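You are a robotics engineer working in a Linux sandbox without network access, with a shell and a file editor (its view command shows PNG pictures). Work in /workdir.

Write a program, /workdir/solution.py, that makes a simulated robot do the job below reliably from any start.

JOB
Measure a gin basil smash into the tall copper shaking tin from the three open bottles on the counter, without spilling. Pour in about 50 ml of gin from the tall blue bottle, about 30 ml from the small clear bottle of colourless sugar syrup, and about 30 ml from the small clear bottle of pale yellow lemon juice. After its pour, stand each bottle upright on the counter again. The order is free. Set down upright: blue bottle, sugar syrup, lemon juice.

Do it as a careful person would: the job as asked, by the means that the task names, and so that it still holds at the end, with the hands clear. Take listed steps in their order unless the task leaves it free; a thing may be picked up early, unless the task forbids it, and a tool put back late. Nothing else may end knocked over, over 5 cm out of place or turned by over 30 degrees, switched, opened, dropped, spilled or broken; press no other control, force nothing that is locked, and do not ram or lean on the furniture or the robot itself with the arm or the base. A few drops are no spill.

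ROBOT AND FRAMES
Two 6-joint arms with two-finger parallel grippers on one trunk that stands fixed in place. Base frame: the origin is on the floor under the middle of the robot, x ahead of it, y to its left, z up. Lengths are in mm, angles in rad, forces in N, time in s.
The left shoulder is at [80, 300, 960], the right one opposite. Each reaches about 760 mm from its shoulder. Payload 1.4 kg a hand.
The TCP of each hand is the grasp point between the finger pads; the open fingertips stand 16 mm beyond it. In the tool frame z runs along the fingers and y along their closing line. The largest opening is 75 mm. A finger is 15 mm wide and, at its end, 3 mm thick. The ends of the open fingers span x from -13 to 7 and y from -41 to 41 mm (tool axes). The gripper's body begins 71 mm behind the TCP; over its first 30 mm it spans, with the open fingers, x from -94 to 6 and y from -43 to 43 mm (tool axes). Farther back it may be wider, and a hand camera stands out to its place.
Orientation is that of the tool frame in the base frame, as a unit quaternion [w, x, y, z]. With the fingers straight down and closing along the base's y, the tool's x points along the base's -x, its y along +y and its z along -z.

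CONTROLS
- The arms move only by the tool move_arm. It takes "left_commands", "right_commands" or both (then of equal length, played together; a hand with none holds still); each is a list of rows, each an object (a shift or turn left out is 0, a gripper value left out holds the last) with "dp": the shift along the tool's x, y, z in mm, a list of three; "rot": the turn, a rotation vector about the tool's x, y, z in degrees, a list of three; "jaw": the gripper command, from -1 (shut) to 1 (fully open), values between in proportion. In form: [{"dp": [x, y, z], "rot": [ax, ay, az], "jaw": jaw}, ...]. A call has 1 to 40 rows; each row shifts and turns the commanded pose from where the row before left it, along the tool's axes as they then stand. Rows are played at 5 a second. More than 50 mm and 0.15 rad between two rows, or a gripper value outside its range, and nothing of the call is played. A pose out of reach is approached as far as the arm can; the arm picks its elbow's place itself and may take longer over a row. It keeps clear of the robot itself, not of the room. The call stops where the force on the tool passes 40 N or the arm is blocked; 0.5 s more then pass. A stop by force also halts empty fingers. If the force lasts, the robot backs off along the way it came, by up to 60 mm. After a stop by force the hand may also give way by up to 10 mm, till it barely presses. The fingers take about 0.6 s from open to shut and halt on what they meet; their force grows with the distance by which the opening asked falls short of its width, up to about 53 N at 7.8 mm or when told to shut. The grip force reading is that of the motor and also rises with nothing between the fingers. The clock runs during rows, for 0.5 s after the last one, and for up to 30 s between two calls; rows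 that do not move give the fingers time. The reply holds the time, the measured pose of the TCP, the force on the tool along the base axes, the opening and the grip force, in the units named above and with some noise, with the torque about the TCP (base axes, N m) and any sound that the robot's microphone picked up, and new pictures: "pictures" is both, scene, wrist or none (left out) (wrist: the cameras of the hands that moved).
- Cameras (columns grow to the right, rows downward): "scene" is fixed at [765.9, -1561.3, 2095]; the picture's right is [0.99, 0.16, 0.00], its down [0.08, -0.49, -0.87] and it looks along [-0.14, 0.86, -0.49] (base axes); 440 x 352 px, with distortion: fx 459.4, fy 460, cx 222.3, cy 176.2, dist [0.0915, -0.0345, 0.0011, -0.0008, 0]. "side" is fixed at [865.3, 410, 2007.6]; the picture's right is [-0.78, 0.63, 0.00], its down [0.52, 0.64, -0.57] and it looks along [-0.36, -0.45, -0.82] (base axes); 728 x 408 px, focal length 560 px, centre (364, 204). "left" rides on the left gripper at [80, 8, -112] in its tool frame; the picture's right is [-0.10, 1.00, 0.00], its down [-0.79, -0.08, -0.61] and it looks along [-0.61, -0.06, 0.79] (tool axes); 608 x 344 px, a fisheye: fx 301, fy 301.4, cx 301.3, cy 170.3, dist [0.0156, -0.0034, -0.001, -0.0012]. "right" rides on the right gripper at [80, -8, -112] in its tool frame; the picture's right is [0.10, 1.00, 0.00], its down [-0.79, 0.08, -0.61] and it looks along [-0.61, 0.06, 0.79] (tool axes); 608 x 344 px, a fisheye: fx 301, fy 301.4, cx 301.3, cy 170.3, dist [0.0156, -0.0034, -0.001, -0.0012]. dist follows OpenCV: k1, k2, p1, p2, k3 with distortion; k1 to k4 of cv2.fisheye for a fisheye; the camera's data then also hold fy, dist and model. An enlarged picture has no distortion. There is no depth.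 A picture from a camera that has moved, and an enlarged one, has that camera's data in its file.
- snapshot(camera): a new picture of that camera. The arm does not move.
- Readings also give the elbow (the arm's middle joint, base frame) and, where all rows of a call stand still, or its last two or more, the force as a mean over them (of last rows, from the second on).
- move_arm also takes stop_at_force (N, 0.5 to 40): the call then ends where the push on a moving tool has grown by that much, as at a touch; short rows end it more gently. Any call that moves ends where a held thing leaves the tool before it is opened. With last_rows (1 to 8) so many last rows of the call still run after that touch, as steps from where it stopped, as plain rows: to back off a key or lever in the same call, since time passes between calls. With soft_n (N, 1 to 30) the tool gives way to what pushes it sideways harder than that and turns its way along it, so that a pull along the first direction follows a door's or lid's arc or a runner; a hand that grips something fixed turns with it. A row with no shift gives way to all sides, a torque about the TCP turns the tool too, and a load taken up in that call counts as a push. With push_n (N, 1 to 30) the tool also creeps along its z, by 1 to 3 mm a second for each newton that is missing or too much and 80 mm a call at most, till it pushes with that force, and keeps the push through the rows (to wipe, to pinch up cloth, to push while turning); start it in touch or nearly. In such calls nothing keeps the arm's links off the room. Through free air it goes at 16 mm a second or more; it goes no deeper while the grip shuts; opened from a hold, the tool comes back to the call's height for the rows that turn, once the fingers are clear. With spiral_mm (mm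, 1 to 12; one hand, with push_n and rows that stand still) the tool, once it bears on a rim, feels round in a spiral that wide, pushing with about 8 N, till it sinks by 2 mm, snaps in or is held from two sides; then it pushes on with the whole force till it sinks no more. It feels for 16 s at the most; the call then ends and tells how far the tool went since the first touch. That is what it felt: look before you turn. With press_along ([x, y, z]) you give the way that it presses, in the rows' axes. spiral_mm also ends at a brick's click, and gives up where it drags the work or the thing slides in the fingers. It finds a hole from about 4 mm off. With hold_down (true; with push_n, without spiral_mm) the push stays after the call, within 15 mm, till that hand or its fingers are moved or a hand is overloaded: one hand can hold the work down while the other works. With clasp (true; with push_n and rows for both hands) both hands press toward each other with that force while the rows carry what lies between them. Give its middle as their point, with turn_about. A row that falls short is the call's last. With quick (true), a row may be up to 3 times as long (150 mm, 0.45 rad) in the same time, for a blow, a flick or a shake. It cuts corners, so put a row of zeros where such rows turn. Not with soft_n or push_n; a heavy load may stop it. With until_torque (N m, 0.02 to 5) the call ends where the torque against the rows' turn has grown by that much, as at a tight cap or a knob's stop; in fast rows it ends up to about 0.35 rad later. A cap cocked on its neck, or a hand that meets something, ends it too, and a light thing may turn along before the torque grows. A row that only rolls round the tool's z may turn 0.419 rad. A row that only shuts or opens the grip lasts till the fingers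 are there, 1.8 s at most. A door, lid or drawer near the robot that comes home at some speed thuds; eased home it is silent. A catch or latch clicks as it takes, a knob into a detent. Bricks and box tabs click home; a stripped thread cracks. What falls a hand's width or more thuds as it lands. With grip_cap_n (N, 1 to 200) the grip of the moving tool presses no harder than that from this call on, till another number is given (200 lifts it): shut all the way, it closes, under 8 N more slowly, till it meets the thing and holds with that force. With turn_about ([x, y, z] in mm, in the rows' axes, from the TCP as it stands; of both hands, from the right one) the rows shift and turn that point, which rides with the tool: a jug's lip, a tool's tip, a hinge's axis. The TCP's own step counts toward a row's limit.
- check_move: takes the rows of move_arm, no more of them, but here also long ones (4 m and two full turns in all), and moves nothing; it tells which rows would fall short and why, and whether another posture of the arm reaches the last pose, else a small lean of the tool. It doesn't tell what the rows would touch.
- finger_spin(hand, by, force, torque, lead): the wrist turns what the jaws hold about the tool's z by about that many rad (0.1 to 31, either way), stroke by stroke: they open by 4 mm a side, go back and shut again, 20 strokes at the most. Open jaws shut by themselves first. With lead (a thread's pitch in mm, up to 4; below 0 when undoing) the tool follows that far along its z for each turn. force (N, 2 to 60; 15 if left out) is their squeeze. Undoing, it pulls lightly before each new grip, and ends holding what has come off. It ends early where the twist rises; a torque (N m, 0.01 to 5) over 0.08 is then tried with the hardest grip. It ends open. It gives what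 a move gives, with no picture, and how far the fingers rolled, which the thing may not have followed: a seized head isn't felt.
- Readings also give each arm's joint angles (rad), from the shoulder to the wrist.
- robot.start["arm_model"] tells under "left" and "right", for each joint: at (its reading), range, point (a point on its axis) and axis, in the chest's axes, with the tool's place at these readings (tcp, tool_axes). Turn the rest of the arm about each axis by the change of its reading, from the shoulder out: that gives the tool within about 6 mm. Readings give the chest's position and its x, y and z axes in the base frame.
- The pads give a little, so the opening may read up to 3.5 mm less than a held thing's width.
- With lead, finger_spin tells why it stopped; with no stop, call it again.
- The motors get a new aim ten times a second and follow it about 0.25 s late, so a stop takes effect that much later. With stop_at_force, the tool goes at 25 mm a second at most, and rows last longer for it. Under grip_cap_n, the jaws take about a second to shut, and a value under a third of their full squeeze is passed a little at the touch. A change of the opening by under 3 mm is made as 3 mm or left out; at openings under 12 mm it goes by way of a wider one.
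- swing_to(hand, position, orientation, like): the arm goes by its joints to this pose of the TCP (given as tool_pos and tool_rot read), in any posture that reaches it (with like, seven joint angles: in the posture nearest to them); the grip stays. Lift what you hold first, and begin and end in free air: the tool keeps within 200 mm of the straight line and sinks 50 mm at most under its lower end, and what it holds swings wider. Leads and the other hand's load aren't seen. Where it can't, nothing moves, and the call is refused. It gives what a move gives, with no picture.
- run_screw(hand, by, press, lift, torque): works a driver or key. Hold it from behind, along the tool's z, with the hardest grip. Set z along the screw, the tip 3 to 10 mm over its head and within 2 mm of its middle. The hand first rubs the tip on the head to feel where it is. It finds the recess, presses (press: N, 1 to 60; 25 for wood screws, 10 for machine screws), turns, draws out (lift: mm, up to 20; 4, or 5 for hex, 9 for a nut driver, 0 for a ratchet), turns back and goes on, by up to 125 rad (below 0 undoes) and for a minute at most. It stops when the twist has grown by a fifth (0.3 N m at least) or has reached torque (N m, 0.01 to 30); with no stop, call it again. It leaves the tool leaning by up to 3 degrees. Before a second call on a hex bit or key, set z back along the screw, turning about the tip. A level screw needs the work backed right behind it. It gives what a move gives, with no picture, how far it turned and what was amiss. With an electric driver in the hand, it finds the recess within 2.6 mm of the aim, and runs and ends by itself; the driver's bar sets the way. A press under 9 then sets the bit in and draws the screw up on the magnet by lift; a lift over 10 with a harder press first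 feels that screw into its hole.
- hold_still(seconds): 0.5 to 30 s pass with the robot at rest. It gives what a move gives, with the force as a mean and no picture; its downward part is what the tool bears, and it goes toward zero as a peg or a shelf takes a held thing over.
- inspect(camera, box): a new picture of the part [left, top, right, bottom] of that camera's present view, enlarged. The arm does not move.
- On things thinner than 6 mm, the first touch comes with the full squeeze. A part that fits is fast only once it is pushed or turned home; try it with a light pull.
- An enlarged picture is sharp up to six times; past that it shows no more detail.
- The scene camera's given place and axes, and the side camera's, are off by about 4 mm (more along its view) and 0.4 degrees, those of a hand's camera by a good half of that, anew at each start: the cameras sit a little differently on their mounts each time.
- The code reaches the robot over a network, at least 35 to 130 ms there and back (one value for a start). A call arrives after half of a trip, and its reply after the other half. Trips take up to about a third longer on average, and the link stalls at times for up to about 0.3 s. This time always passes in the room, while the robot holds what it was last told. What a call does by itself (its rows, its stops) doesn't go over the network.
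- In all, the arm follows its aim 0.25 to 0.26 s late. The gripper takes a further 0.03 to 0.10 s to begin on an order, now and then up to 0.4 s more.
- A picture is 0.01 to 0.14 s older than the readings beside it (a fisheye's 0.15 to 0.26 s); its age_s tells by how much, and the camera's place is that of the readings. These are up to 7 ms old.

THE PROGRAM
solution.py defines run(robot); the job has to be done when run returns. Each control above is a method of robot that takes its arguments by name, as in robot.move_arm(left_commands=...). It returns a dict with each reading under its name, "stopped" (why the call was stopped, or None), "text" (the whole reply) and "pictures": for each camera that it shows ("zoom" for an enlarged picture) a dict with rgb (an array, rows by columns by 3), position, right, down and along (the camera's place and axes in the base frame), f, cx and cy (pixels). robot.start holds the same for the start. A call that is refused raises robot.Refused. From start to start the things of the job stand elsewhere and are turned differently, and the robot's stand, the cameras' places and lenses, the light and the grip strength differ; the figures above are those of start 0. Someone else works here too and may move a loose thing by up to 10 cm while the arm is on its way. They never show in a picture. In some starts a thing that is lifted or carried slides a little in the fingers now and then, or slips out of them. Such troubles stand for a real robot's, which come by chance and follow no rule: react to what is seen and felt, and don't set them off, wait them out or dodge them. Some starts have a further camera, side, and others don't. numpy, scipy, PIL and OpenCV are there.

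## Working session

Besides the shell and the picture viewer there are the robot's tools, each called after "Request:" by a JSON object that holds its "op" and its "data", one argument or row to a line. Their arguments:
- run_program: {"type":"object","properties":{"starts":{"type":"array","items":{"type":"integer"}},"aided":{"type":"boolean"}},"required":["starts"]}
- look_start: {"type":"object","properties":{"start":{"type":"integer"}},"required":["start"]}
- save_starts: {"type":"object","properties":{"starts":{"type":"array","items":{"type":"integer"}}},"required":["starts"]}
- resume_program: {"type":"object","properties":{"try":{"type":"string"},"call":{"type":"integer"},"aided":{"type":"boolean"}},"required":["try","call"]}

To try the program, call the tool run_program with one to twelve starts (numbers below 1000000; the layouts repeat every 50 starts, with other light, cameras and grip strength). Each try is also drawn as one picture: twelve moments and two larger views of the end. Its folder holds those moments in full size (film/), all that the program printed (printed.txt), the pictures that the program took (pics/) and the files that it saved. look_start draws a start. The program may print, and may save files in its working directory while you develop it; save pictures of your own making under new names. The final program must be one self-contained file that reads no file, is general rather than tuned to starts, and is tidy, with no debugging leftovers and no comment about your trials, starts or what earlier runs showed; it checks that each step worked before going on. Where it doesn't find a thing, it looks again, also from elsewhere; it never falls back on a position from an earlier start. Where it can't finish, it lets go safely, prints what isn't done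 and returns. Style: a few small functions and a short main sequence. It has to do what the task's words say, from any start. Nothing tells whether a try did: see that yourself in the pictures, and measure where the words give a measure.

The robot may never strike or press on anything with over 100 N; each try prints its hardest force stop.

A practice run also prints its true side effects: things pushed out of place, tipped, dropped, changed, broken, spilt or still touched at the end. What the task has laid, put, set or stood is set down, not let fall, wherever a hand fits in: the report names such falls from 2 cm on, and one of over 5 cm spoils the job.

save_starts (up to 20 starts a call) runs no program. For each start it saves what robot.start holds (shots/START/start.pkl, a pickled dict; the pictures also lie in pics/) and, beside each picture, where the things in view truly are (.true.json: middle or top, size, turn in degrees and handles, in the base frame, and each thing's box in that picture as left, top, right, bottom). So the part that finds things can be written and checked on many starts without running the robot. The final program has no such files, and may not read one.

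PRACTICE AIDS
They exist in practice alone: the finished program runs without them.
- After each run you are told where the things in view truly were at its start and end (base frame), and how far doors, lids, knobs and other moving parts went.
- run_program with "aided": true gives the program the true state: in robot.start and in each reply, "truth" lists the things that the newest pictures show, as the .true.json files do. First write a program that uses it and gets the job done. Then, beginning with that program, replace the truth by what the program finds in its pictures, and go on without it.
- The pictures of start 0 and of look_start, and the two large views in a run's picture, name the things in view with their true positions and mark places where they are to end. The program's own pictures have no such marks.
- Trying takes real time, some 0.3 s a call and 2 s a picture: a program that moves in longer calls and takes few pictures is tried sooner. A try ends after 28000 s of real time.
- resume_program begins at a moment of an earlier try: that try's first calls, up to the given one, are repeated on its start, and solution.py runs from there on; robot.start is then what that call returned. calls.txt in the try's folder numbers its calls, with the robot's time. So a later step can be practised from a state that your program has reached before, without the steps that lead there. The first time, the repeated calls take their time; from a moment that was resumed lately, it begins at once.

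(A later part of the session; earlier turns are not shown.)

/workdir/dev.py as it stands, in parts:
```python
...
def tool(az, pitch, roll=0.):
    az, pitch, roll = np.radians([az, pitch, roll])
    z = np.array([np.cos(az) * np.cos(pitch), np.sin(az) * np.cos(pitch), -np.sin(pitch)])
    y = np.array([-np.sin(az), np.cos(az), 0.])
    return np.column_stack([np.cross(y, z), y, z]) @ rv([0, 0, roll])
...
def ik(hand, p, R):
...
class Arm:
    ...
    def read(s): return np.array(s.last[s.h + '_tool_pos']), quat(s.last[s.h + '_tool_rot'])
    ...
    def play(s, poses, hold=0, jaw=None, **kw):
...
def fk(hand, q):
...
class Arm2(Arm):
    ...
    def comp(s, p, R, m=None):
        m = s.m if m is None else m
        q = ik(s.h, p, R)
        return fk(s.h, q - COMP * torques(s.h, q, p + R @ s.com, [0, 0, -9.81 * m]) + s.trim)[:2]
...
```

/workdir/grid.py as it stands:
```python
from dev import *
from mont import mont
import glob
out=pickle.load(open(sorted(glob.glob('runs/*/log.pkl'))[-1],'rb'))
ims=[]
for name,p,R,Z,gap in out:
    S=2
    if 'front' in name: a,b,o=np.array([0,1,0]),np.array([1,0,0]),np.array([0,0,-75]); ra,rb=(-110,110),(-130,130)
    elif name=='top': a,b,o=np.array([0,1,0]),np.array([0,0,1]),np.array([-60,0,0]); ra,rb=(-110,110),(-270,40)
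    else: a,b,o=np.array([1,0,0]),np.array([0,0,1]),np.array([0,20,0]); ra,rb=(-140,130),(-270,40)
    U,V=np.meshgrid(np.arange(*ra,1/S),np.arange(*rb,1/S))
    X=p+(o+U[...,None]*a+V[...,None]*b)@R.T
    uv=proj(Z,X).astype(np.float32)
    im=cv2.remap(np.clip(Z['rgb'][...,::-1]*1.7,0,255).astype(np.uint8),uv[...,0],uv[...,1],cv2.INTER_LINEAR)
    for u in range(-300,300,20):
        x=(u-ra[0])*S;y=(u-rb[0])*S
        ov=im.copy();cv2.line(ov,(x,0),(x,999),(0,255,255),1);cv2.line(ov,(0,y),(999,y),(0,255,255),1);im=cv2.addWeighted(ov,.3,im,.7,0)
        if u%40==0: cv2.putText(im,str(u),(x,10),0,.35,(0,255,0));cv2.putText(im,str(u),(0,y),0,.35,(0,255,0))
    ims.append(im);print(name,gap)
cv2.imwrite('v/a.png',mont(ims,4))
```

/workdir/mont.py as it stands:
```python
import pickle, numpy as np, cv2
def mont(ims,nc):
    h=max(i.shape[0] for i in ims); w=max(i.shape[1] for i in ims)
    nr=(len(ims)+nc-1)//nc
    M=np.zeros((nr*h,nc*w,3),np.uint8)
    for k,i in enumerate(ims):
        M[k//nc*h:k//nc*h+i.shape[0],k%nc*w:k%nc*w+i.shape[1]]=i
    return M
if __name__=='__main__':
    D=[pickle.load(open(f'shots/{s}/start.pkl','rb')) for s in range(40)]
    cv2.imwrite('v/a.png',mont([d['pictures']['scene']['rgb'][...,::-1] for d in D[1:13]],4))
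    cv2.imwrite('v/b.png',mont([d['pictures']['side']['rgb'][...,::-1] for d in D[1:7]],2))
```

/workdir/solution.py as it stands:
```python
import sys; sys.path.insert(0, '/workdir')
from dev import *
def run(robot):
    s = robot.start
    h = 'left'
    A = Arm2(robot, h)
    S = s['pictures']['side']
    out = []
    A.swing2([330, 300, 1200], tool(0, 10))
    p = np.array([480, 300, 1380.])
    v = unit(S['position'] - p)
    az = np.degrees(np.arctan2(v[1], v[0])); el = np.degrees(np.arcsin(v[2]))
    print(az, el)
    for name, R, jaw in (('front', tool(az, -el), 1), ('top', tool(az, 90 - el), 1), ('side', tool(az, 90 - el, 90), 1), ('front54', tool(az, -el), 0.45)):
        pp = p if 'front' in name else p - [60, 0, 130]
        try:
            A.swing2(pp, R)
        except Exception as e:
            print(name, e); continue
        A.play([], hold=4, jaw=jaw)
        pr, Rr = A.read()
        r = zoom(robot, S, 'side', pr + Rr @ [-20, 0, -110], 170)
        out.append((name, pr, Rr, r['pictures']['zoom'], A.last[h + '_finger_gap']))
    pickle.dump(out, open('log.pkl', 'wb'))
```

View /workdir/v/a.png

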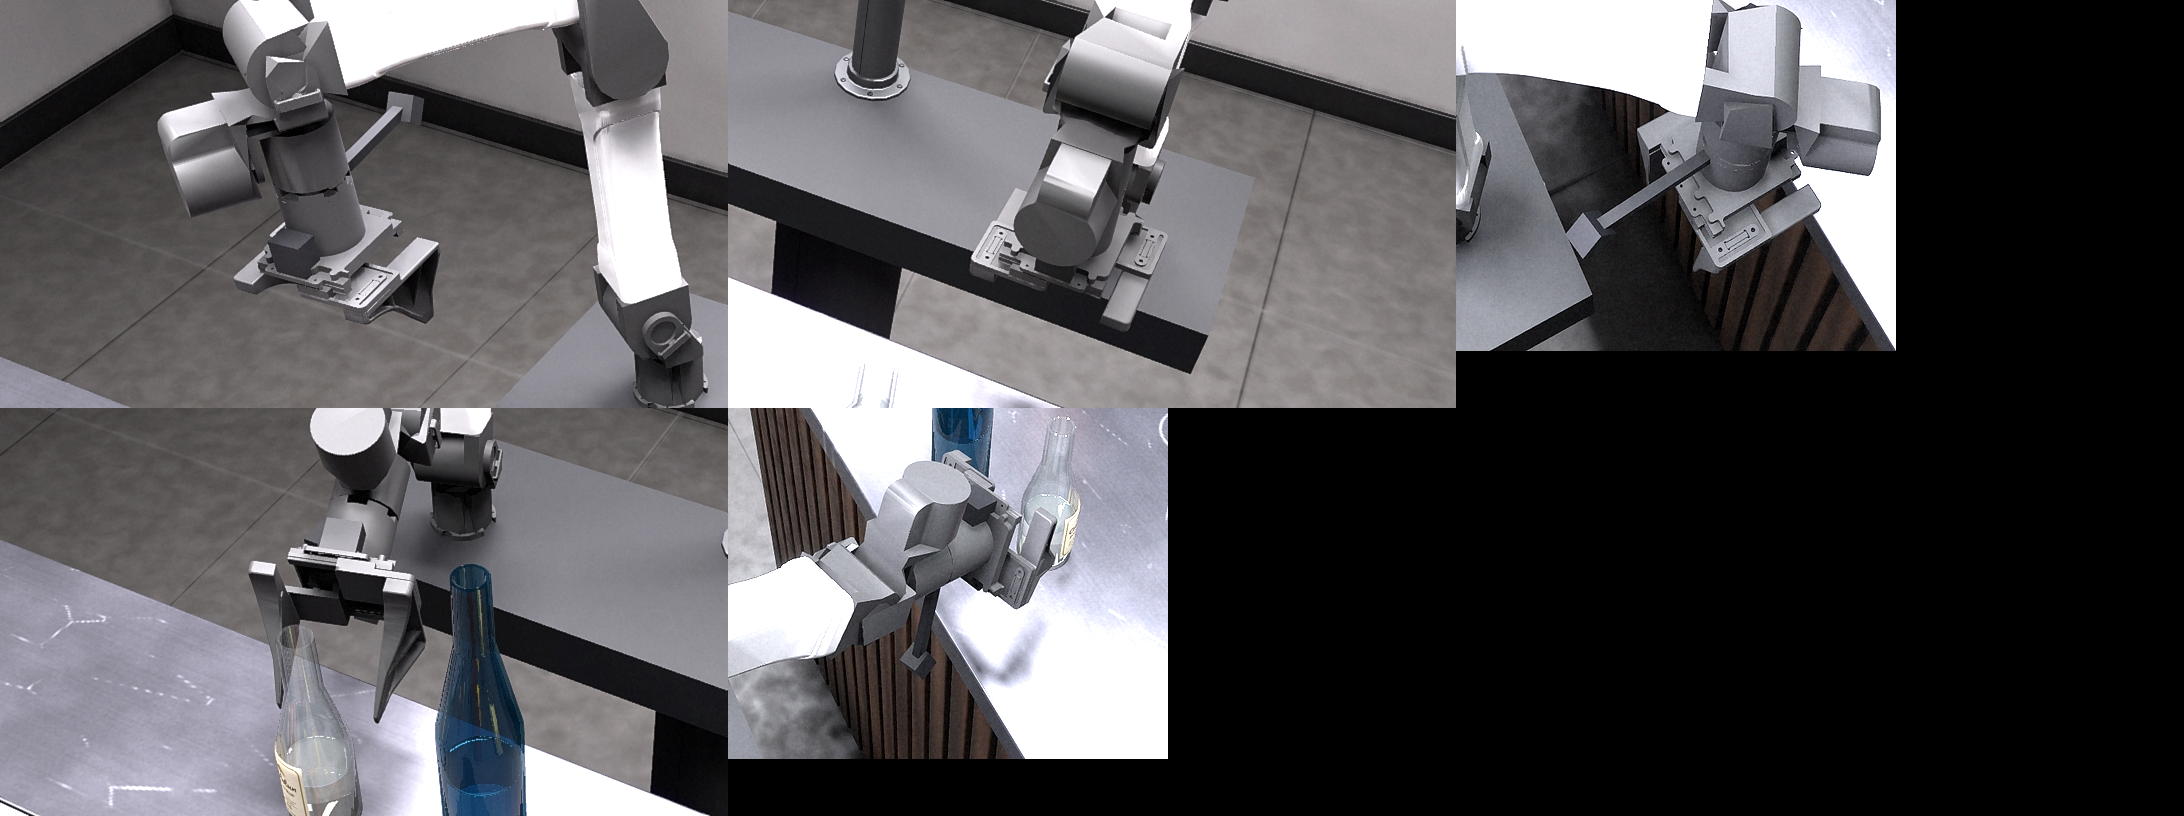

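```bash
cd /workdir; cat >> dev.py <<'E'
def jmove(A, p, R, step=5, **kw):
    q0, q1 = ik(A.h, A.dp, A.dR), ik(A.h, np.array(p, float), R)
    n = int(np.ceil(max(np.degrees(np.abs(q1 - q0)).max() / step, np.linalg.norm(p - A.dp) / 25, np.degrees(Rot.from_matrix(A.dR.T @ R).magnitude()) / step))) + 1
    A.dp, A.dR = np.array(p, float), R
    return A.play([A.comp(*fk(A.h, q0 + (q1 - q0) * k / n)[:2]) for k in range(1, n + 1)], **kw)
E
sed -i 's/A.swing2(\[330, 300, 1200\], tool(0, 10))/jmove(A, np.array([330, 300, 1200.]), tool(0, 10))/; s/A.swing2(pp, R)/jmove(A, pp, R)/' solution.py
```

```text
(no output)
```

Request:
{"op": "run_program", "data": {
  "starts": [3],
  "aided": true
}}

```text
start 3: the program ran to its end; ended at 12 s after 7 calls; force stops 0; side effects: none; picture: runs/013_start3/film.png
truly, at the start (base frame, mm): gin bottle middle [416.0, -59.0, 1080.0], turned 152.0 degrees; copper tin middle [579.0, 87.0, 1028.0], turned 3.0 degrees; sugar syrup bottle middle [590.0, -219.0, 1038.0], turned -103.0 degrees; lemon juice bottle middle [526.0, 282.0, 1038.0], turned -22.0 degrees; lemon juicer middle [690.0, 380.0, 973.0], turned -90.0 degrees; double rocks glass middle [650.0, -410.0, 1014.0], turned -90.0 degrees; spring strainer middle [450.0, -852.0, 950.0], turned -90.0 degrees
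truly, at the end (base frame, mm): gin bottle middle [416.0, -59.0, 1080.0], turned 152.0 degrees; copper tin middle [579.0, 87.0, 1028.0], turned 3.0 degrees; sugar syrup bottle middle [590.0, -219.0, 1038.0], turned -103.0 degrees; lemon juice bottle middle [526.0, 282.0, 1038.0], turned -22.0 degrees; double rocks glass middle [650.0, -410.0, 1014.0], turned -90.0 degrees; spring strainer middle [450.0, -852.0, 950.0], turned -90.0 degrees
-38.98606532031519 38.66855698305165
top unsupported operand type(s) for -: 'NoneType' and 'float'
side unsupported operand type(s) for -: 'NoneType' and 'float'
```

```bash
cd /workdir; python3 grid.py
```

```text
front 75.2
front54 54.0
```

View /workdir/v/a.png

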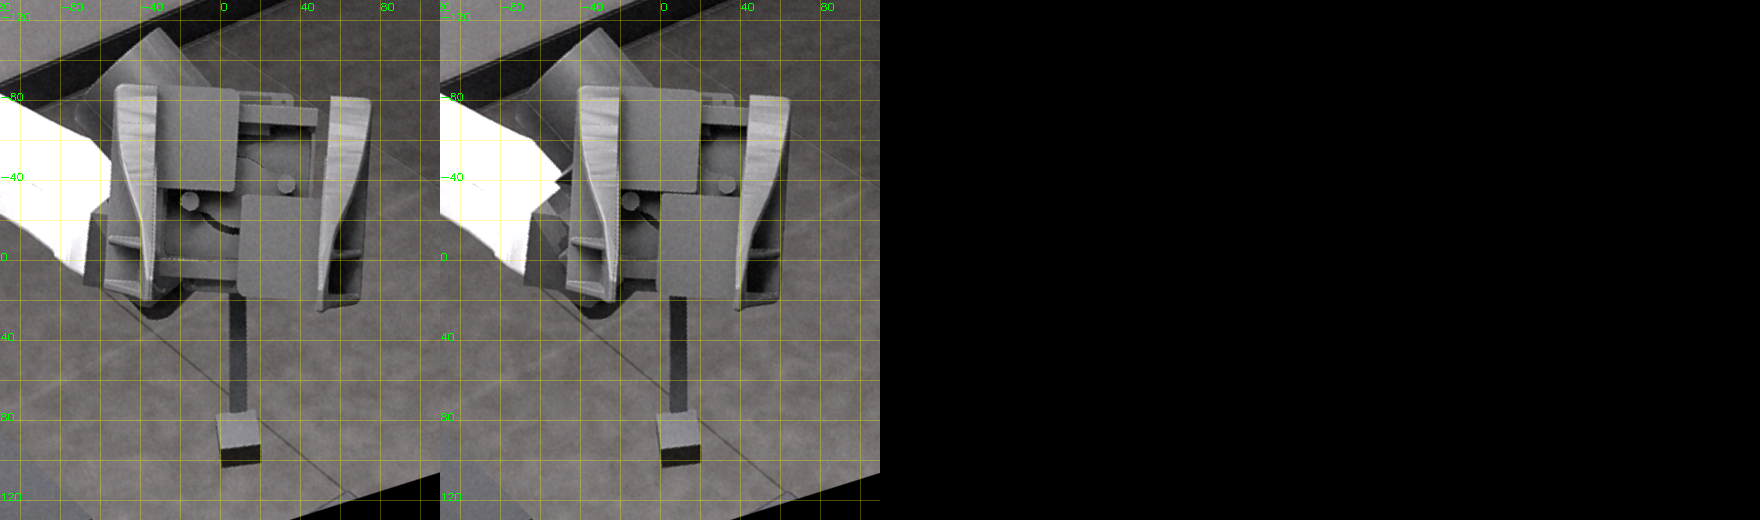

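```bash
mkdir -p /workdir/src; cd /workdir; cat > src/a_geo.py <<'E'
import cv2
import numpy as np
from scipy.spatial.transform import Rotation

UP = np.array([0.0, 0.0, 1.0])
COUNTER = 940.0                      # height of the counter top
CLUTTER = 150.0                      # height of the glassware at the back of the counter
SHOULDER = {"left": np.array([60.0, 300.0, 960.0]), "right": np.array([60.0, -300.0, 960.0])}

# Outlines as (radius, height), in mm.
SMALL = np.array([(26.0, 0), (29, 4), (29, 97), (13, 150), (13, 197)])
SHAPE = {"gin": np.array([(29.5, 0), (32.5, 4), (32.5, 150), (14, 220), (14, 281)]),
         "syrup": SMALL, "lemon": SMALL, "tin": np.array([(30.0, 0), (43, 175)])}
DOSE = {"gin": 50.0, "syrup": 30.0, "lemon": 30.0}

# The arm: link lengths, the wrist's centre in the tool frame, joint limits and give (rad per N m).
UPPER, FORE, FORE_BEND, WRIST_LINK = 264.0, 252.2, 0.240, 74.0
WRIST = np.array([-44.0, 0.0, -166.4])
LOW = np.radians([-140, -78, 27, -74, 8, -112])
HIGH = np.radians([140, 112, 170, 84, 172, 112])
GIVE = 1 / np.array([80.0, 80.0, 70.0, 10.0, 10.0, 10.0])


# ---------------------------------------------------------------- poses and kinematics

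def unit(v):
    return v / np.linalg.norm(v, axis=-1, keepdims=True)


def dot(a, b):
    return np.sum(a * b, axis=-1)


def vec(*parts):
    return np.stack(np.broadcast_arrays(*parts), axis=-1).astype(float)


def heading(angle):
    return vec(np.cos(angle), np.sin(angle), 0)


def bearing(v):
    return np.arctan2(v[..., 1], v[..., 0])


def pose(shift=(0, 0, 0), turn=(0, 0, 0)):
    """4 x 4 poses from shifts and rotation vectors."""
    shift, turn = np.broadcast_arrays(np.asarray(shift, float), np.asarray(turn, float))
    T = np.zeros(shift.shape[:-1] + (4, 4))
    T[..., :3, :3] = Rotation.from_rotvec(turn.reshape(-1, 3).copy()).as_matrix().reshape(shift.shape + (3,))
    T[..., :3, 3], T[..., 3, 3] = shift, 1
    return T


def turn_of(T):
    return Rotation.from_matrix(T[..., :3, :3].reshape(-1, 3, 3)).as_rotvec().reshape(T.shape[:-2] + (3,))


def carry(T, points):
    """Points (n x 3) of the frames T in the frame that T is given in."""
    return points @ np.swapaxes(T[..., :3, :3], -1, -2) + T[..., None, :3, 3]


def between(A, B, n):
    """n evenly spaced poses after A, up to B."""
    s = np.linspace(0, 1, n + 1)[1:, None]
    T = A[..., None, :, :] @ pose(turn=s * turn_of(np.linalg.inv(A) @ B)[..., None, :])
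    T[..., :3, 3] = (1 - s) * A[..., None, :3, 3] + s * B[..., None, :3, 3]
    return T


def joints_for(side, T):
    """Joint angles, elbow up, for tool poses; NaN where out of reach."""
    w = carry(T, WRIST[None])[..., 0, :] - SHOULDER[side]
    out, z = heading(bearing(w)), T[..., :3, 2]
    left = np.cross(UP, out)
    link = unit(z - left * dot(z, left)[..., None])
    axis = np.cross(left, link)
    p = w - WRIST_LINK * link - 20 * out
    far, rise = np.linalg.norm(p, axis=-1), np.arctan2(p[..., 2], dot(p, out))
    with np.errstate(invalid="ignore"):
        upper = rise + np.arccos((UPPER ** 2 + far ** 2 - FORE ** 2) / (2 * UPPER * far))
        fore = rise - np.arccos((FORE ** 2 + far ** 2 - UPPER ** 2) / (2 * FORE * far)) - FORE_BEND
    return vec(bearing(w), np.pi / 2 - upper, upper - fore, fore - np.arctan2(link[..., 2], dot(link, out)),
               np.arccos(dot(z, left)), np.arctan2(-dot(T[..., :3, 1], axis), dot(T[..., :3, 0], axis)))


def arm_at(side, q):
    """The tool's pose, and a point and the axis of each joint, at joint angles q."""
    out = heading(q[..., 0])
    left = np.cross(UP, out)
    def sloping(a):
        return np.cos(a)[..., None] * out - np.sin(a)[..., None] * UP
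    slope = q[..., 1] + q[..., 2] - np.pi / 2
    top = SHOULDER[side] + 20 * out
    elbow = top + UPPER * sloping(q[..., 1] - np.pi / 2)
    end, link = elbow + FORE * sloping(slope - FORE_BEND), sloping(slope + q[..., 3])
    wrist, axis = end + WRIST_LINK * link, np.cross(left, link)
    z = np.sin(q[..., 4, None]) * link + np.cos(q[..., 4, None]) * left
    T = pose(wrist)
    T[..., :3, :3] = np.stack([axis, np.cross(z, axis), z], axis=-1)
    T = T @ pose(turn=vec(0, 0, q[..., 5])) @ pose(-WRIST)
    points = np.stack([top - 20 * out, top, elbow, end, wrist, wrist], axis=-2)
    return T, points, np.stack([UP + 0 * out, left, left, left, axis, z], axis=-2)


def sag(side, q, centre):
    """How far each joint gives under one kilogram at the point centre of the tool frame."""
    T, points, axes = arm_at(side, q)
    lever = (carry(T, centre[None]) - points) / 1000
    return GIVE * dot(axes, np.cross(lever, -9.81 * UP))
E
cat > src/b_plan.py <<'E'


# ---------------------------------------------------------------- planning

def grip_pose(height, pitch):
    """A bottle's frame (origin at its foot, z up its axis, x away from the hand) in the tool frame."""
    return pose(turn=[0, -np.radians(90 + pitch), 0]) @ pose([-3, 0, -height])


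GRIP = {"gin": grip_pose(105, 14), "syrup": grip_pose(68, 19), "lemon": grip_pose(68, 19)}


def hand_balls(gap):
    """Spheres (x, y, z, radius) round the hand and its camera, in the tool frame."""
    finger = [(-3, 0, 8, 8), (-10, 0, -15, 15), (-20, 3, -42, 21), (-10, 9, -72, 21), (-45, 9, -72, 21), (-79, 6, -73, 18)]
    body = [(-44, 0, -88, 30), (-44, 0, -125, 33), (-44, 0, -166, 38), (30, 0, -112, 12), (55, 0, -112, 14), (80, 0, -112, 17)]
    return np.array([(x, s * (y + gap / 2), z, r) for x, y, z, r in finger for s in (-1, 1)] + body)


def bottle_balls(name, grip):
    shape = SHAPE[name]
    heights = np.linspace(shape[:, 0].max() - 8, shape[-1, 1] - 8, 7)
    return np.c_[carry(grip, vec(0, 0, heights)), np.interp(heights, shape[:, 1], shape[:, 0]) + 2]


def clearance(side, T, balls, places, floor=None):
    """Least distance of arm, hand and load from the things at places; far below zero if out of reach."""
    q = joints_for(side, T)
    reachable = np.all((q > LOW) & (q < HIGH), axis=-1)
    links = arm_at(side, np.nan_to_num(q))[1]
    arm = np.array([(0, 0, 0, 1, 0, 0), (0, 0, 0.25, 0.75, 0, 0), (0, 0, 0.5, 0.5, 0, 0), (0, 0, 0.75, 0.25, 0, 0)]) @ links
    points = np.concatenate([carry(T, balls[:, :3]), arm], axis=-2) - COUNTER * UP
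    radii = np.r_[balls[:, 3], 48, 40, 40, 40]
    free = np.full(points.shape[:-1], 500.0)
    for name, place in places.items():
        shape = SHAPE[name]
        away = np.linalg.norm(points[..., :2] - place[:2], axis=-1)
        columns = [(44, 175)] if name == "tin" else [(shape[2, 0], shape[2, 1] + 15), ((shape[2, 0] + shape[3, 0]) / 2, shape[3, 1] - 10), shape[4]]
        for radius, top in columns:
            free = np.minimum(free, np.hypot(np.maximum(away - radius, 0), np.maximum(points[..., 2] - top, 0)))
    if floor is not None:
        free = np.minimum(free, np.hypot(np.maximum(floor - points[..., 0], 0), np.maximum(points[..., 2] - CLUTTER, 0)) + 20)
    return np.where(reachable, (free - radii).min(axis=-1), -1000.0)


def without(places, name):
    return {k: v for k, v in places.items() if k != name}


def standing(place, yaw, grip):
    """The tool's pose that holds a bottle upright at place."""
    return pose(place, vec(0, 0, yaw)) @ np.linalg.inv(grip)


def plan_reach(side, name, places, grip, back=100):
    """The direction from which the open hand best reaches a bottle's place, and the room it has."""
    swerve = np.radians(np.arange(-55, 56, 5))
    yaw = bearing(places[name] - SHOULDER[side]) + swerve
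    line = places[name] - heading(yaw)[:, None] * np.linspace(-4, back, 5)[:, None]
    room = clearance(side, standing(line, yaw[:, None], grip), hand_balls(75), without(places, name)).min(axis=-1)
    best = np.argmax(np.minimum(room, 45) - 12 * swerve ** 2)
    return yaw[best], room[best]


def tilted(name, grip, lip, yaw, toward, tilt):
    """The tool's pose that tilts a bottle toward a bearing, with the middle of its mouth at lip."""
    return pose(lip, np.cross(UP, heading(toward)) * np.asarray(tilt)[..., None]) @ standing(-SHAPE[name][-1, 1] * UP, yaw, grip)


def plan_pour(side, name, places, grip):
    """The best way to pour into the tin: (lip, yaw, toward), the upright pose before it, and the room it has."""
    tin = places["tin"]
    swerve, way, rise, short = (a.ravel() for a in np.meshgrid(
        np.radians(np.arange(-50, 51, 10)), np.radians([-105, -90, -75, -60, 60, 75, 90, 105]), [50, 65, 80, 95], [10, 20]))
    yaw = bearing(tin - SHOULDER[side]) + swerve
    lip = tin + (175 + rise[:, None]) * UP - short[:, None] * heading(yaw + way)
    steps = np.stack([tilted(name, grip, lip, yaw, yaw + way, np.radians(t)) for t in (70, 84, 98)], axis=1)
    spot = steps[:, 1, :3, 3] - SHOULDER[side]
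    spot = SHOULDER[side] + heading(bearing(spot)) * np.minimum(np.linalg.norm(spot[:, :2], axis=1), 540)[:, None]
    spot[:, 2] = COUNTER + CLUTTER + rise - 40
    ready = standing(spot, yaw, grip)
    path = np.concatenate([ready[:, None], between(ready, steps[:, 0], 4), steps[:, 1:]], axis=1)
    balls = np.r_[hand_balls(2 * SHAPE[name][2, 0]), bottle_balls(name, grip)]
    room = clearance(side, path, balls, without(places, name), floor=tin[0] + 50).min(axis=-1)
    best = np.argmax(np.minimum(room, 25) - 0.25 * rise - 0.4 * short - 8 * np.abs(way) - 3 * swerve ** 2)
    return (lip[best], yaw[best], yaw[best] + way[best]), ready[best], room[best]
E
cat > lay.py <<'E'
import json, glob, numpy as np
NAMES={'gin':'gin bottle','syrup':'sugar syrup bottle','lemon':'lemon juice bottle','tin':'copper tin'}
def layout(s):
    T={}
    for f in glob.glob(f'/workdir/shots/{s}/pics/*.true.json'):
        for t in json.load(open(f))['things']: T[t['name']]=t
    return {k:np.array(T[n]['centre'][:2]+[940.]) for k,n in NAMES.items()}
E
cat > t_plan.py <<'E'
exec(open('src/a_geo.py').read()+open('src/b_plan.py').read())
from lay import *
import dev,time
T=pose([550,200,1050.]);T[:3,:3]=dev.tool(-20,17,40)
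q=joints_for('left',T);print(q,dev.ik('left',T[:3,3],T[:3,:3]),np.abs(arm_at('left',q)[0]-T).max())
print(standing(np.array([500,0,940.]),0.,GRIP['syrup']),dev.tool(0,19))
t=time.time()
for s in range(40):
    P=layout(s); o=f'{s:2d} '
    for n in DOSE:
        o+=n[0].upper()+': '
        for h in ('left','right'):
            y,r=plan_reach(h,n,P,GRIP[n]); (lip,yaw,tw),rd,rp=plan_pour(h,n,P,GRIP[n])
            r2=plan_pour(h,n,{'tin':P['tin']},GRIP[n])[2]
            f=lambda x:'  -' if x<-500 else f'{min(x,99):3.0f}'
            o+=f'{h[0]} {f(r)} {f(rp)} {f(r2)} '+(f'(h{lip[2]-1115:.0f} w{np.degrees(tw-yaw):4.0f}) ' if rp>0 else ' '*12)
    print(o)
print(time.time()-t)
E
python3 t_plan.py
```

```text
[-0.22  0.06  2.04 -0.23  1.7   0.74] [-0.22  0.06  2.04 -0.23  1.7   0.74] 2.842170943040401e-14
[[  -0.33    0.      0.95  503.  ]
 [   0.      1.      0.      0.  ]
 [  -0.95    0.     -0.33 1008.  ]
 [   0.      0.      0.      1.  ]] [[-0.33  0.    0.95]
 [ 0.    1.    0.  ]
 [-0.95  0.   -0.33]]
 0 G: l  57  34  34 (h65 w -75) r  66  34  34 (h65 w -75) S: l  48  31  31 (h80 w -75) r  99  17  17 (h65 w  75) L: l   -  31  31 (h80 w -75) r   -  11  17 (h95 w  90) 
 1 G: l  61  24  24 (h50 w  60) r  87  34  34 (h65 w -60) S: l   -  31  31 (h80 w -75) r  68  22  30 (h80 w -75) L: l  99  31  31 (h80 w -75) r   -  22  30 (h80 w -75) 
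 2 G: l  62  34  34 (h65 w  75) r  47  26  26 (h65 w -90) S: l  29   4  28 (h50 w -75) r  47 -46 -17             L: l  99  28  28 (h95 w -90) r  52 -46 -17             
 3 G: l  99  34  34 (h65 w  60) r  99  34  34 (h65 w -75) S: l   -  18  30 (h50 w -60) r  84  12  31 (h65 w -75) L: l  99  30  30 (h65 w -60) r   -  28  31 (h95 w -90) 
 4 G: l  95  34  34 (h65 w -60) r  99  34  34 (h65 w -75) S: l   -  30  30 (h65 w -60) r  54  20  17 (h80 w -90) L: l  44  30  30 (h65 w -60) r   -  20  17 (h80 w -90) 
 5 G: l  99  19  34 (h50 w  75) r  73  34  34 (h65 w -75) S: l  49   4  28 (h65 w -90) r  99  31  31 (h80 w  75) L: l  90   4  28 (h65 w -90) r   -  31  31 (h80 w  75) 
 6 G: l  99  15  24 (h50 w 105) r  99  24  24 (h50 w -75) S: l   -   -   -             r  99  18  18 (h80 w -90) L: l  52   -   -             r   -  18  18 (h80 w -90) 
 7 G: l  87  26  34 (h65 w  60) r  62  34  34 (h65 w -75) S: l  57  26  18 (h80 w  75) r  93  31  31 (h80 w  75) L: l  35   4  18 (h65 w -90) r   -  22  31 (h95 w  75) 
 8 G: l  99  24  24 (h50 w  75) r  99  26  26 (h65 w -90) S: l   -  18  18 (h80 w  90) r  46 -34  10             L: l  84  18  18 (h80 w -90) r  50 -24  10             
 9 G: l  99  24  34 (h50 w  75) r  99  26  26 (h65 w -90) S: l  48 -10  28             r  99   -   -             L: l  87  28  28 (h95 w -90) r   -   -   -             
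10 G: l  27  34  34 (h65 w  60) r  28  24  24 (h50 w -60) S: l -21  30  30 (h65 w  60) r  34  31  31 (h80 w -75) L: l  45  30  30 (h65 w -60) r   -  31  31 (h80 w -75) 
11 G: l  61  24  34 (h50 w  60) r  45  24  24 (h50 w -60) S: l  18  25  30 (h80 w -75) r  41  31  31 (h80 w  75) L: l  99  18  30 (h50 w -60) r  55  31  31 (h80 w  75) 
12 G: l  73  26  26 (h65 w  90) r  89  24  24 (h50 w -90) S: l  36  19  19 (h95 w 105) r  39   -   -             L: l  84  19  19 (h95 w-105) r   -   -   -             
13 G: l  51  34  34 (h65 w  60) r  95  34  34 (h65 w -60) S: l   -  30  28 (h65 w  60) r  52  30  30 (h65 w -60) L: l  79  28  28 (h65 w -60) r  43  30  30 (h65 w -60) 
14 G: l  48  26  26 (h65 w  90) r  45  26  26 (h65 w -90) S: l   -   -   -             r  99   9  10 (h80 w 105) L: l  99   -   -             r   - -23  10             
15 G: l  80  26  26 (h65 w  90) r  90  34  34 (h65 w -75) S: l  21 -18  -5             r  99  28  31 (h80 w  75) L: l  87  -5  -5             r  49  20  31 (h80 w  75) 
16 G: l  64  26  26 (h65 w  90) r  47  34  34 (h65 w -75) S: l  43  -5  -5             r  53  20  20 (h65 w  75) L: l  99  -5  -5             r   -  20  20 (h65 w  75) 
17 G: l  73  34  34 (h65 w  75) r  58  34  34 (h65 w -60) S: l   -  16  17 (h65 w -75) r  48  28  30 (h65 w  60) L: l  99  16  17 (h65 w -75) r   -  28  30 (h65 w  60) 
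18 G: l  73  24  24 (h50 w  60) r  69  29  34 (h65 w -75) S: l   -   3  31 (h95 w -75) r  46  28  28 (h95 w  90) L: l  46  28  31 (h80 w -75) r -21   2  28 (h95 w  90) 
19 G: l  99  26  26 (h65 w  90) r  99  24  24 (h50 w-105) S: l   -  10  10 (h80 w 105) r  13   -   -             L: l  99  10  10 (h80 w-105) r   -   -   -             
20 G: l  52  24  24 (h50 w  75) r  50  34  34 (h65 w -60) S: l   -  18  18 (h80 w -90) r  63  27  30 (h65 w  60) L: l  99  18  18 (h80 w -90) r   -   6  30 (h50 w  60) 
21 G: l  45  25  34 (h65 w  75) r  49 -14  24             S: l  44  16  31 (h65 w -75) r  99   -   -             L: l  26  28  31 (h95 w -90) r  -2   -   -             
22 G: l  63  30  34 (h65 w -75) r  46  27  34 (h65 w -75) S: l -21  22  28 (h95 w -90) r  33  18  28 (h80 w  90) L: l  99  28  28 (h95 w -90) r  48  14  28 (h95 w  90) 
23 G: l  99  24  24 (h50 w  75) r  77  34  34 (h65 w -60) S: l   -   4  18 (h65 w -90) r  11  31  18 (h80 w  75) L: l  99   4  18 (h65 w -90) r   -  21  18 (h95 w  90) 
24 G: l  46  24  32 (h50 w  75) r  71  24  24 (h50 w -75) S: l  72   4  28 (h65 w  90) r  99  28  28 (h95 w  90) L: l  43  -2  28             r   -  28  28 (h95 w  90) 
25 G: l  74  34  34 (h65 w  60) r  58  34  34 (h65 w -75) S: l -16  31  30 (h80 w -75) r  46  14  28 (h80 w  90) L: l  86  18  30 (h50 w -60) r   -  -6  28             
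26 G: l  46  34  34 (h65 w -75) r  55  18  24 (h50 w  90) S: l   -  17  17 (h65 w -75) r  43   9  28 (h80 w -90) L: l  40  17  17 (h65 w -75) r  40  22  28 (h95 w -90) 
27 G: l  99  24  24 (h50 w  75) r  99  34  34 (h65 w -75) S: l  62 -10  18             r  99  31  31 (h80 w  75) L: l  79 -10  18             r   -  22  31 (h80 w  75) 
28 G: l  96  34  34 (h65 w  75) r  78  33  34 (h65 w -75) S: l  43   0  31 (h65 w -90) r  86  18  17 (h80 w  90) L: l  88  31  31 (h80 w -75) r   -  12  17 (h95 w  90) 
29 G: l  72  26  26 (h65 w  90) r  47  34  34 (h65 w -75) S: l  22 -18  19             r  53  20  20 (h65 w  75) L: l  96 -18  19             r   -   7  20 (h95 w  90) 
30 G: l  99  26  26 (h65 w  90) r  99  34  34 (h65 w -75) S: l   -  -7  20             r  52  17  31 (h65 w  75) L: l  99  20  20 (h80 w -90) r  45   1  31 (h65 w -75) 
31 G: l  99  24  24 (h50 w  75) r  99  24  24 (h50 w -60) S: l   -  18  18 (h80 w -90) r  54  24  31 (h95 w  90) L: l  99  18  18 (h80 w -90) r   -  20  31 (h80 w -90) 
32 G: l  99  24  24 (h50 w  75) r  94  26  26 (h65 w -90) S: l  -3   4  20 (h65 w  90) r  64  -6  19             L: l  46  20  20 (h80 w -90) r   -  -5  19             
33 G: l  99   -   -             r  98  24  24 (h50 w -75) S: l  45   -   -             r  99  18  18 (h80 w  90) L: l  80   -   -             r   -  15  18 (h80 w -90) 
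34 G: l  99  26  26 (h65 w  90) r  99  30  34 (h65 w -75) S: l   -   -   -             r  77  17  17 (h65 w  75) L: l  75   -   -             r   1  19  17 (h65 w  75) 
35 G: l  44  26  26 (h65 w -90) r  48  34  34 (h65 w  75) S: l  77  19  19 (h95 w 105) r  99  27  31 (h80 w -75) L: l  40 -14  19             r   -  27  31 (h80 w -75) 
36 G: l  99  34  34 (h65 w  75) r  99  34  34 (h65 w -75) S: l -15  -9  17             r  58  28  28 (h95 w  90) L: l  48  16  17 (h65 w -75) r   -  14  28 (h80 w -90) 
37 G: l  22  34  34 (h65 w  75) r  45  34  34 (h65 w -75) S: l   -   9  28 (h80 w -90) r  99  20  20 (h65 w  75) L: l  36   4  28 (h65 w -90) r  10   4  20 (h50 w  75) 
38 G: l  99  24  24 (h50 w  75) r  99  34  34 (h65 w -75) S: l   -  -6  18             r  99  31  31 (h80 w  75) L: l  99  18  18 (h80 w -90) r  50  25  31 (h80 w  75) 
39 G: l  99  34  34 (h65 w  75) r  99  26  26 (h65 w -90) S: l   -  17  17 (h65 w -75) r  99  -5  -5             L: l  99  17  17 (h65 w -75) r   -  -5  -5             
25.338858604431152
```

```bash
cd /workdir; cat >> src/b_plan.py <<'E'


def plan_route(side, start, end, balls, places, grip):
    """Poses to pass through from start to end, by way of upright poses in front of the shoulder."""
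    radius, yaw, lift = (a.ravel() for a in np.meshgrid([250, 340, 440], np.radians(np.arange(-50, 51, 20)), [50, 215]))
    spots = SHOULDER[side] * [1, 1, 0] + radius[:, None] * heading(yaw) + (COUNTER + lift[:, None]) * UP
    stops = np.concatenate([[start, end], standing(spots, yaw, grip)])
    a, b = np.triu_indices(len(stops), 1)
    paths = between(stops[a], stops[b], 8)[:, :-1]
    room = clearance(side, paths, balls, places, floor=600)
    cost = np.zeros((len(stops), len(stops)))
    cost[a, b] = 80 + np.linalg.norm(stops[a, :3, 3] - stops[b, :3, 3], axis=1) + (np.maximum(45 - room, 0) ** 2).sum(axis=1)
    previous = shortest_path(cost, directed=False, indices=1, return_predecessors=True)[1]
    route = [previous[0]]
    while route[-1] != 1:
        route.append(previous[route[-1]])
    return stops[route]
E
sed -i 's/^from scipy.spatial.transform import Rotation/from scipy.sparse.csgraph import shortest_path\nfrom scipy.spatial.transform import Rotation/' src/a_geo.py
cat > src/c_hand.py <<'E'


# ---------------------------------------------------------------- moving a hand

class Trouble(Exception):
    """A step did not work."""


class Hand:
    """One arm. It keeps the pose that is wanted apart from the command, which allows for the arm's sag."""

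    def __init__(self, robot, side):
        self.robot, self.side, self.reply = robot, side, robot.start
        self.goal = self.command = self.measured()
        self.load, self.centre, self.trim = 0.0, np.zeros(3), np.zeros(6)

    def measured(self):
        w, x, y, z = self.reply[self.side + "_tool_rot"]
        return pose(self.reply[self.side + "_tool_pos"], Rotation.from_quat([x, y, z, w]).as_rotvec())

    def gap(self):
        return self.reply[self.side + "_finger_gap"]

    def lag(self):
        return joints_for(self.side, self.goal) - joints_for(self.side, self.measured())

    def play(self, commands, jaw=None):
        steps = np.linalg.inv(np.concatenate([[self.command], commands[:-1]])) @ commands
        rows = [{"dp": s[:3, 3].tolist(), "rot": np.degrees(turn_of(s)).tolist()} for s in steps]
        if jaw is not None:
            rows[0]["jaw"] = jaw
        for first in range(0, len(rows), 40):
            self.reply = self.robot.move_arm(**{self.side + "_commands": rows[first:first + 40]})
            note(self.reply)
            if self.reply["stopped"]:
                self.goal = self.command = self.measured()
                self.load, self.trim = 0.0, np.zeros(6)
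                raise Trouble(self.reply["stopped"])
        self.command = commands[-1]

    def follow(self, poses, load=None, trim=0.0, wait=0):
        """One row for each pose, while the load and the trim change evenly to their new values."""
        q = joints_for(self.side, np.asarray(poses))
        if np.isnan(q).any():
            raise Trouble("a pose is out of reach")
        load = self.load if load is None else load
        s = np.linspace(0, 1, len(q) + 1)[1:, None]
        q = q - (self.load + s * (load - self.load)) * sag(self.side, q, self.centre) + self.trim + s * (trim - self.trim)
        self.goal, self.load, self.trim = poses[-1], load, trim + np.zeros(6)
        self.play(arm_at(self.side, np.concatenate([q] + [q[-1:]] * wait))[0])

    def go(self, *stops, pace=25.0, rows=2, **options):
        """Move in straight lines through the stops, by about pace mm a row."""
        poses = [self.goal]
        for stop in stops:
            step = np.linalg.inv(poses[-1]) @ stop
            length = max(np.linalg.norm(step[:3, 3]), 280 * np.linalg.norm(turn_of(step)))
            poses.extend(between(poses[-1], stop, max(rows, int(np.ceil(length / pace)))))
        self.follow(poses[1:], **options)

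    def settle(self, within=2.0, tries=3):
        """Press on against the joints' friction till the tool is at its goal."""
        for _ in range(tries):
            if np.linalg.norm((self.measured() - self.goal)[:3, 3]) > within:
                self.go(self.goal, trim=np.clip(self.trim + np.nan_to_num(self.lag()), -0.05, 0.05))

    def set_jaw(self, jaw):
        self.play(np.array([self.command] * 4), jaw=jaw)


def home(side):
    yaw = np.radians(15 if side == "left" else -15)
    return standing(SHOULDER[side] * [1, 1, 0] + 240 * heading(yaw) + (COUNTER + 90) * UP, yaw, GRIP["syrup"])
E
cat > src/d_cam.py <<'E'


# ---------------------------------------------------------------- seeing

def view_of(picture):
    """A picture's camera pose: x to the picture's right, y down, z along the view."""
    T = pose(picture["position"])
    T[:3, :3] = np.column_stack([picture["right"], picture["down"], picture["along"]])
    return T


def project(picture, points):
    """Pixels of points in the base frame; the small lens terms beyond the first are left out."""
    p = (points - picture["position"]) @ view_of(picture)[:3, :3]
    off = np.maximum(np.hypot(p[..., 0], p[..., 1]), 1e-6)
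    r = np.arctan2(off, p[..., 2]) if picture.get("model") == "fisheye" else off / np.maximum(p[..., 2], 1)
    r = r * (1 + picture.get("dist", [0])[0] * np.minimum(r, 1.5) ** 2)
    return p[..., :2] * (picture["f"] * r / off)[..., None] + [picture["cx"], picture["cy"]]


def enlarge(robot, camera, points, tool=None):
    """An enlarged picture of the part of a camera's view that holds the points; None if they are out of view."""
    lens = robot.start["pictures"][camera]
    if tool is not None:
        points = carry(Hand(robot, camera).measured() @ np.linalg.inv(tool), points)
    pixels, size = project(lens, points), lens["rgb"].shape[1::-1]
    low, high = np.clip(pixels.min(axis=0), 0, size).astype(int), np.clip(pixels.max(axis=0), 0, size).astype(int)
    if min(high - low) < 20:
        return None
    return robot.inspect(camera=camera, box=low.tolist() + high.tolist())["pictures"]["zoom"]


def box_round(T, radius, low, high):
    return carry(T, vec(*np.meshgrid([-radius, radius], [-radius, radius], [low, (low + high) / 2, high])).reshape(-1, 3))
E
cat > src/x_dev.py <<'E'

import pickle, time
np.set_printoptions(precision=1, suppress=True, linewidth=200)
NAMES={'gin':'gin bottle','syrup':'sugar syrup bottle','lemon':'lemon juice bottle','tin':'copper tin'}
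TRUE = {}
LOG = []
def note(r):
    extra = [l for l in r['text'].split('\n') if not any(w in l for w in ('_tool_', 'force:', '_moment', '_gap', '_joint', '_elbow', 'chest', 'joints allow')) and not l.startswith('t:')]
    if extra: print('   note', r.get('t'), extra)
    for t in r.get('truth', []):
        for k, n in NAMES.items():
            if t['name'] == n:
                TRUE[k] = t
def true_places():
    return {k: np.array(t['centre'][:2] + [COUNTER]) for k, t in TRUE.items()}
def keep(tag, picture, **more):
    if picture is not None:
        LOG.append(dict(tag=tag, pic=picture, true=dict(TRUE), **more))
def dump():
    pickle.dump(LOG, open('log.pkl', 'wb'))
E
cat > src/x_collect.py <<'E'
def run(robot):
    note(robot.start)
    hands = {s: Hand(robot, s) for s in SHOULDER}
    zone = np.array([(x, y, z) for x in (380, 780) for y in (-350, 350) for z in (940, 1180)], float)
    try:
        for s, h in hands.items():
            yaw = np.radians(-28 if s == 'left' else 28)
            T = standing(SHOULDER[s] * [1, 1, 0] + 200 * heading(yaw) + 1150 * UP, yaw, grip_pose(68, 55))
            h.go(home(s), T)
            keep('survey', robot.snapshot(camera=s)['pictures'][s], side=s, tool=h.measured())
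            h.go(home(s))
        for c in ('scene', 'side'):
            if c in robot.start['pictures']:
                keep('zone', enlarge(robot, c, zone), cam=c)
        for name in DOSE:
            P = true_places()
            grip = GRIP[name]
            plans = {s: plan_reach(s, name, P, grip) for s in hands}
            s = max(plans, key=lambda s: plans[s][1]); h = hands[s]
            yaw, room = plans[s]
            if room < 15: continue
            T = standing(P[name] - 110 * heading(yaw), yaw, grip)
            route = plan_route(s, h.goal, T, hand_balls(75), P, grip)
            h.go(*route); h.settle()
            P2 = true_places()
            print(name, s, len(route), h.reply['t'], 'err', (h.measured() - h.goal)[:3, 3], {k: P2[k] - P[k] for k in P if np.abs(P2[k] - P[k]).max() > 2})
            keep('pre', enlarge(robot, s, box_round(pose(P[name]), 60, -20, SHAPE[name][-1, 1]), h.measured()), side=s, name=name, tool=h.measured())
            keep('prefull', robot.snapshot(camera=s)['pictures'][s], side=s, name=name, tool=h.measured())
            h.go(*plan_route(s, h.goal, home(s), hand_balls(75), P2, grip))
    finally:
        dump()
E
cat src/a_geo.py src/b_plan.py src/c_hand.py src/d_cam.py src/x_dev.py src/x_collect.py > solution.py
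cat > fake.py <<'E'
# kinematic stand-in for the robot: catches plain bugs before a real try
import pickle, sys, json, glob, numpy as np
G={}; exec(open('/workdir/solution.py').read(),G)
class Fake:
    class Refused(Exception): pass
    def __init__(s,k):
        s.start=pickle.load(open(f'/workdir/shots/{k}/start.pkl','rb')); T={}
        for f in glob.glob(f'/workdir/shots/{k}/pics/*.true.json'):
            for t in json.load(open(f))['things']: T[t['name']]=t
        s.start['truth']=list(T.values()); s.r=dict(s.start); s.T={h:G['Hand'](s,h).measured() for h in ('left','right')}; s.n=0
    def move_arm(s,**k):
        s.r=dict(s.r); s.n+=1
        for h in s.T:
            for row in k.get(h+'_commands',[]):
                assert np.linalg.norm(row['dp'])<50 and np.linalg.norm(row['rot'])<8.59,row
                s.T[h]=s.T[h]@G['pose'](row['dp'],np.radians(row['rot'])); s.r['t']+=.2
                q=G['joints_for'](h,s.T[h])
                if not np.all((q>G['LOW']-.16)&(q<G['HIGH']+.1)): print('limit',h,np.degrees(q))
            q=G['Rotation'].from_matrix(s.T[h][:3,:3]).as_quat(); s.r[h+'_tool_pos']=s.T[h][:3,3]; s.r[h+'_tool_rot']=q[[3,0,1,2]]
        s.r['t']+=.6
        return s.r
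    def snapshot(s,camera): return s.start
    def inspect(s,camera,box): return dict(s.start,pictures={'zoom':s.start['pictures'][camera]})
if __name__=='__main__':
  G['dump']=lambda:0
  for k in sys.argv[1:]:
    f=Fake(k); G['run'](f); print('calls',f.n)
E
python3 fake.py 0 3 21
```

```text
limit left [-24.8 -16.   63.6  94.3  88.7   0.2]
limit left [-28.   -9.3  52.5 101.8  90.    0. ]
limit left [-24.8 -16.   63.6  94.3  88.7   0.2]
limit right [ 24.8 -16.   63.6  94.3  91.3  -0.2]
limit right [ 28.   -9.3  52.5 101.8  90.   -0. ]
limit right [ 24.8 -16.   63.6  94.3  91.3  -0.2]
gin right 1 20.59999999999997 err [ 0. -0. -0.] {}
syrup right 1 26.399999999999956 err [-0.  0.  0.] {}
calls 8
limit left [-24.8 -16.   63.6  94.3  88.7   0.2]
limit left [-28.   -9.3  52.5 101.8  90.   -0. ]
limit left [-24.8 -16.   63.6  94.3  88.7   0.2]
limit right [ 24.8 -16.   63.6  94.3  91.3  -0.2]
limit right [ 28.   -9.3  52.5 101.8  90.   -0. ]
limit right [ 24.8 -16.   63.6  94.3  91.3  -0.2]
gin right 1 19.99999999999997 err [-0. -0. -0.] {}
syrup right 1 25.39999999999996 err [-0.  0. -0.] {}
lemon left 1 29.99999999999995 err [0. 0. 0.] {}
calls 10
limit left [-24.8 -16.   63.6  94.3  88.7   0.2]
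limit left [-28.   -9.3  52.5 101.8  90.    0. ]
limit left [-24.8 -16.   63.6  94.3  88.7   0.2]
limit right [ 24.8 -16.   63.6  94.3  91.3  -0.2]
limit right [ 28.   -9.3  52.5 101.8  90.   -0. ]
limit right [ 24.8 -16.   63.6  94.3  91.3  -0.2]
gin right 1 21.599999999999966 err [ 0. -0. -0.] {}
syrup right 1 29.599999999999945 err [-0. -0. -0.] {}
lemon left 1 36.99999999999999 err [-0.  0. -0.] {}
calls 10
```

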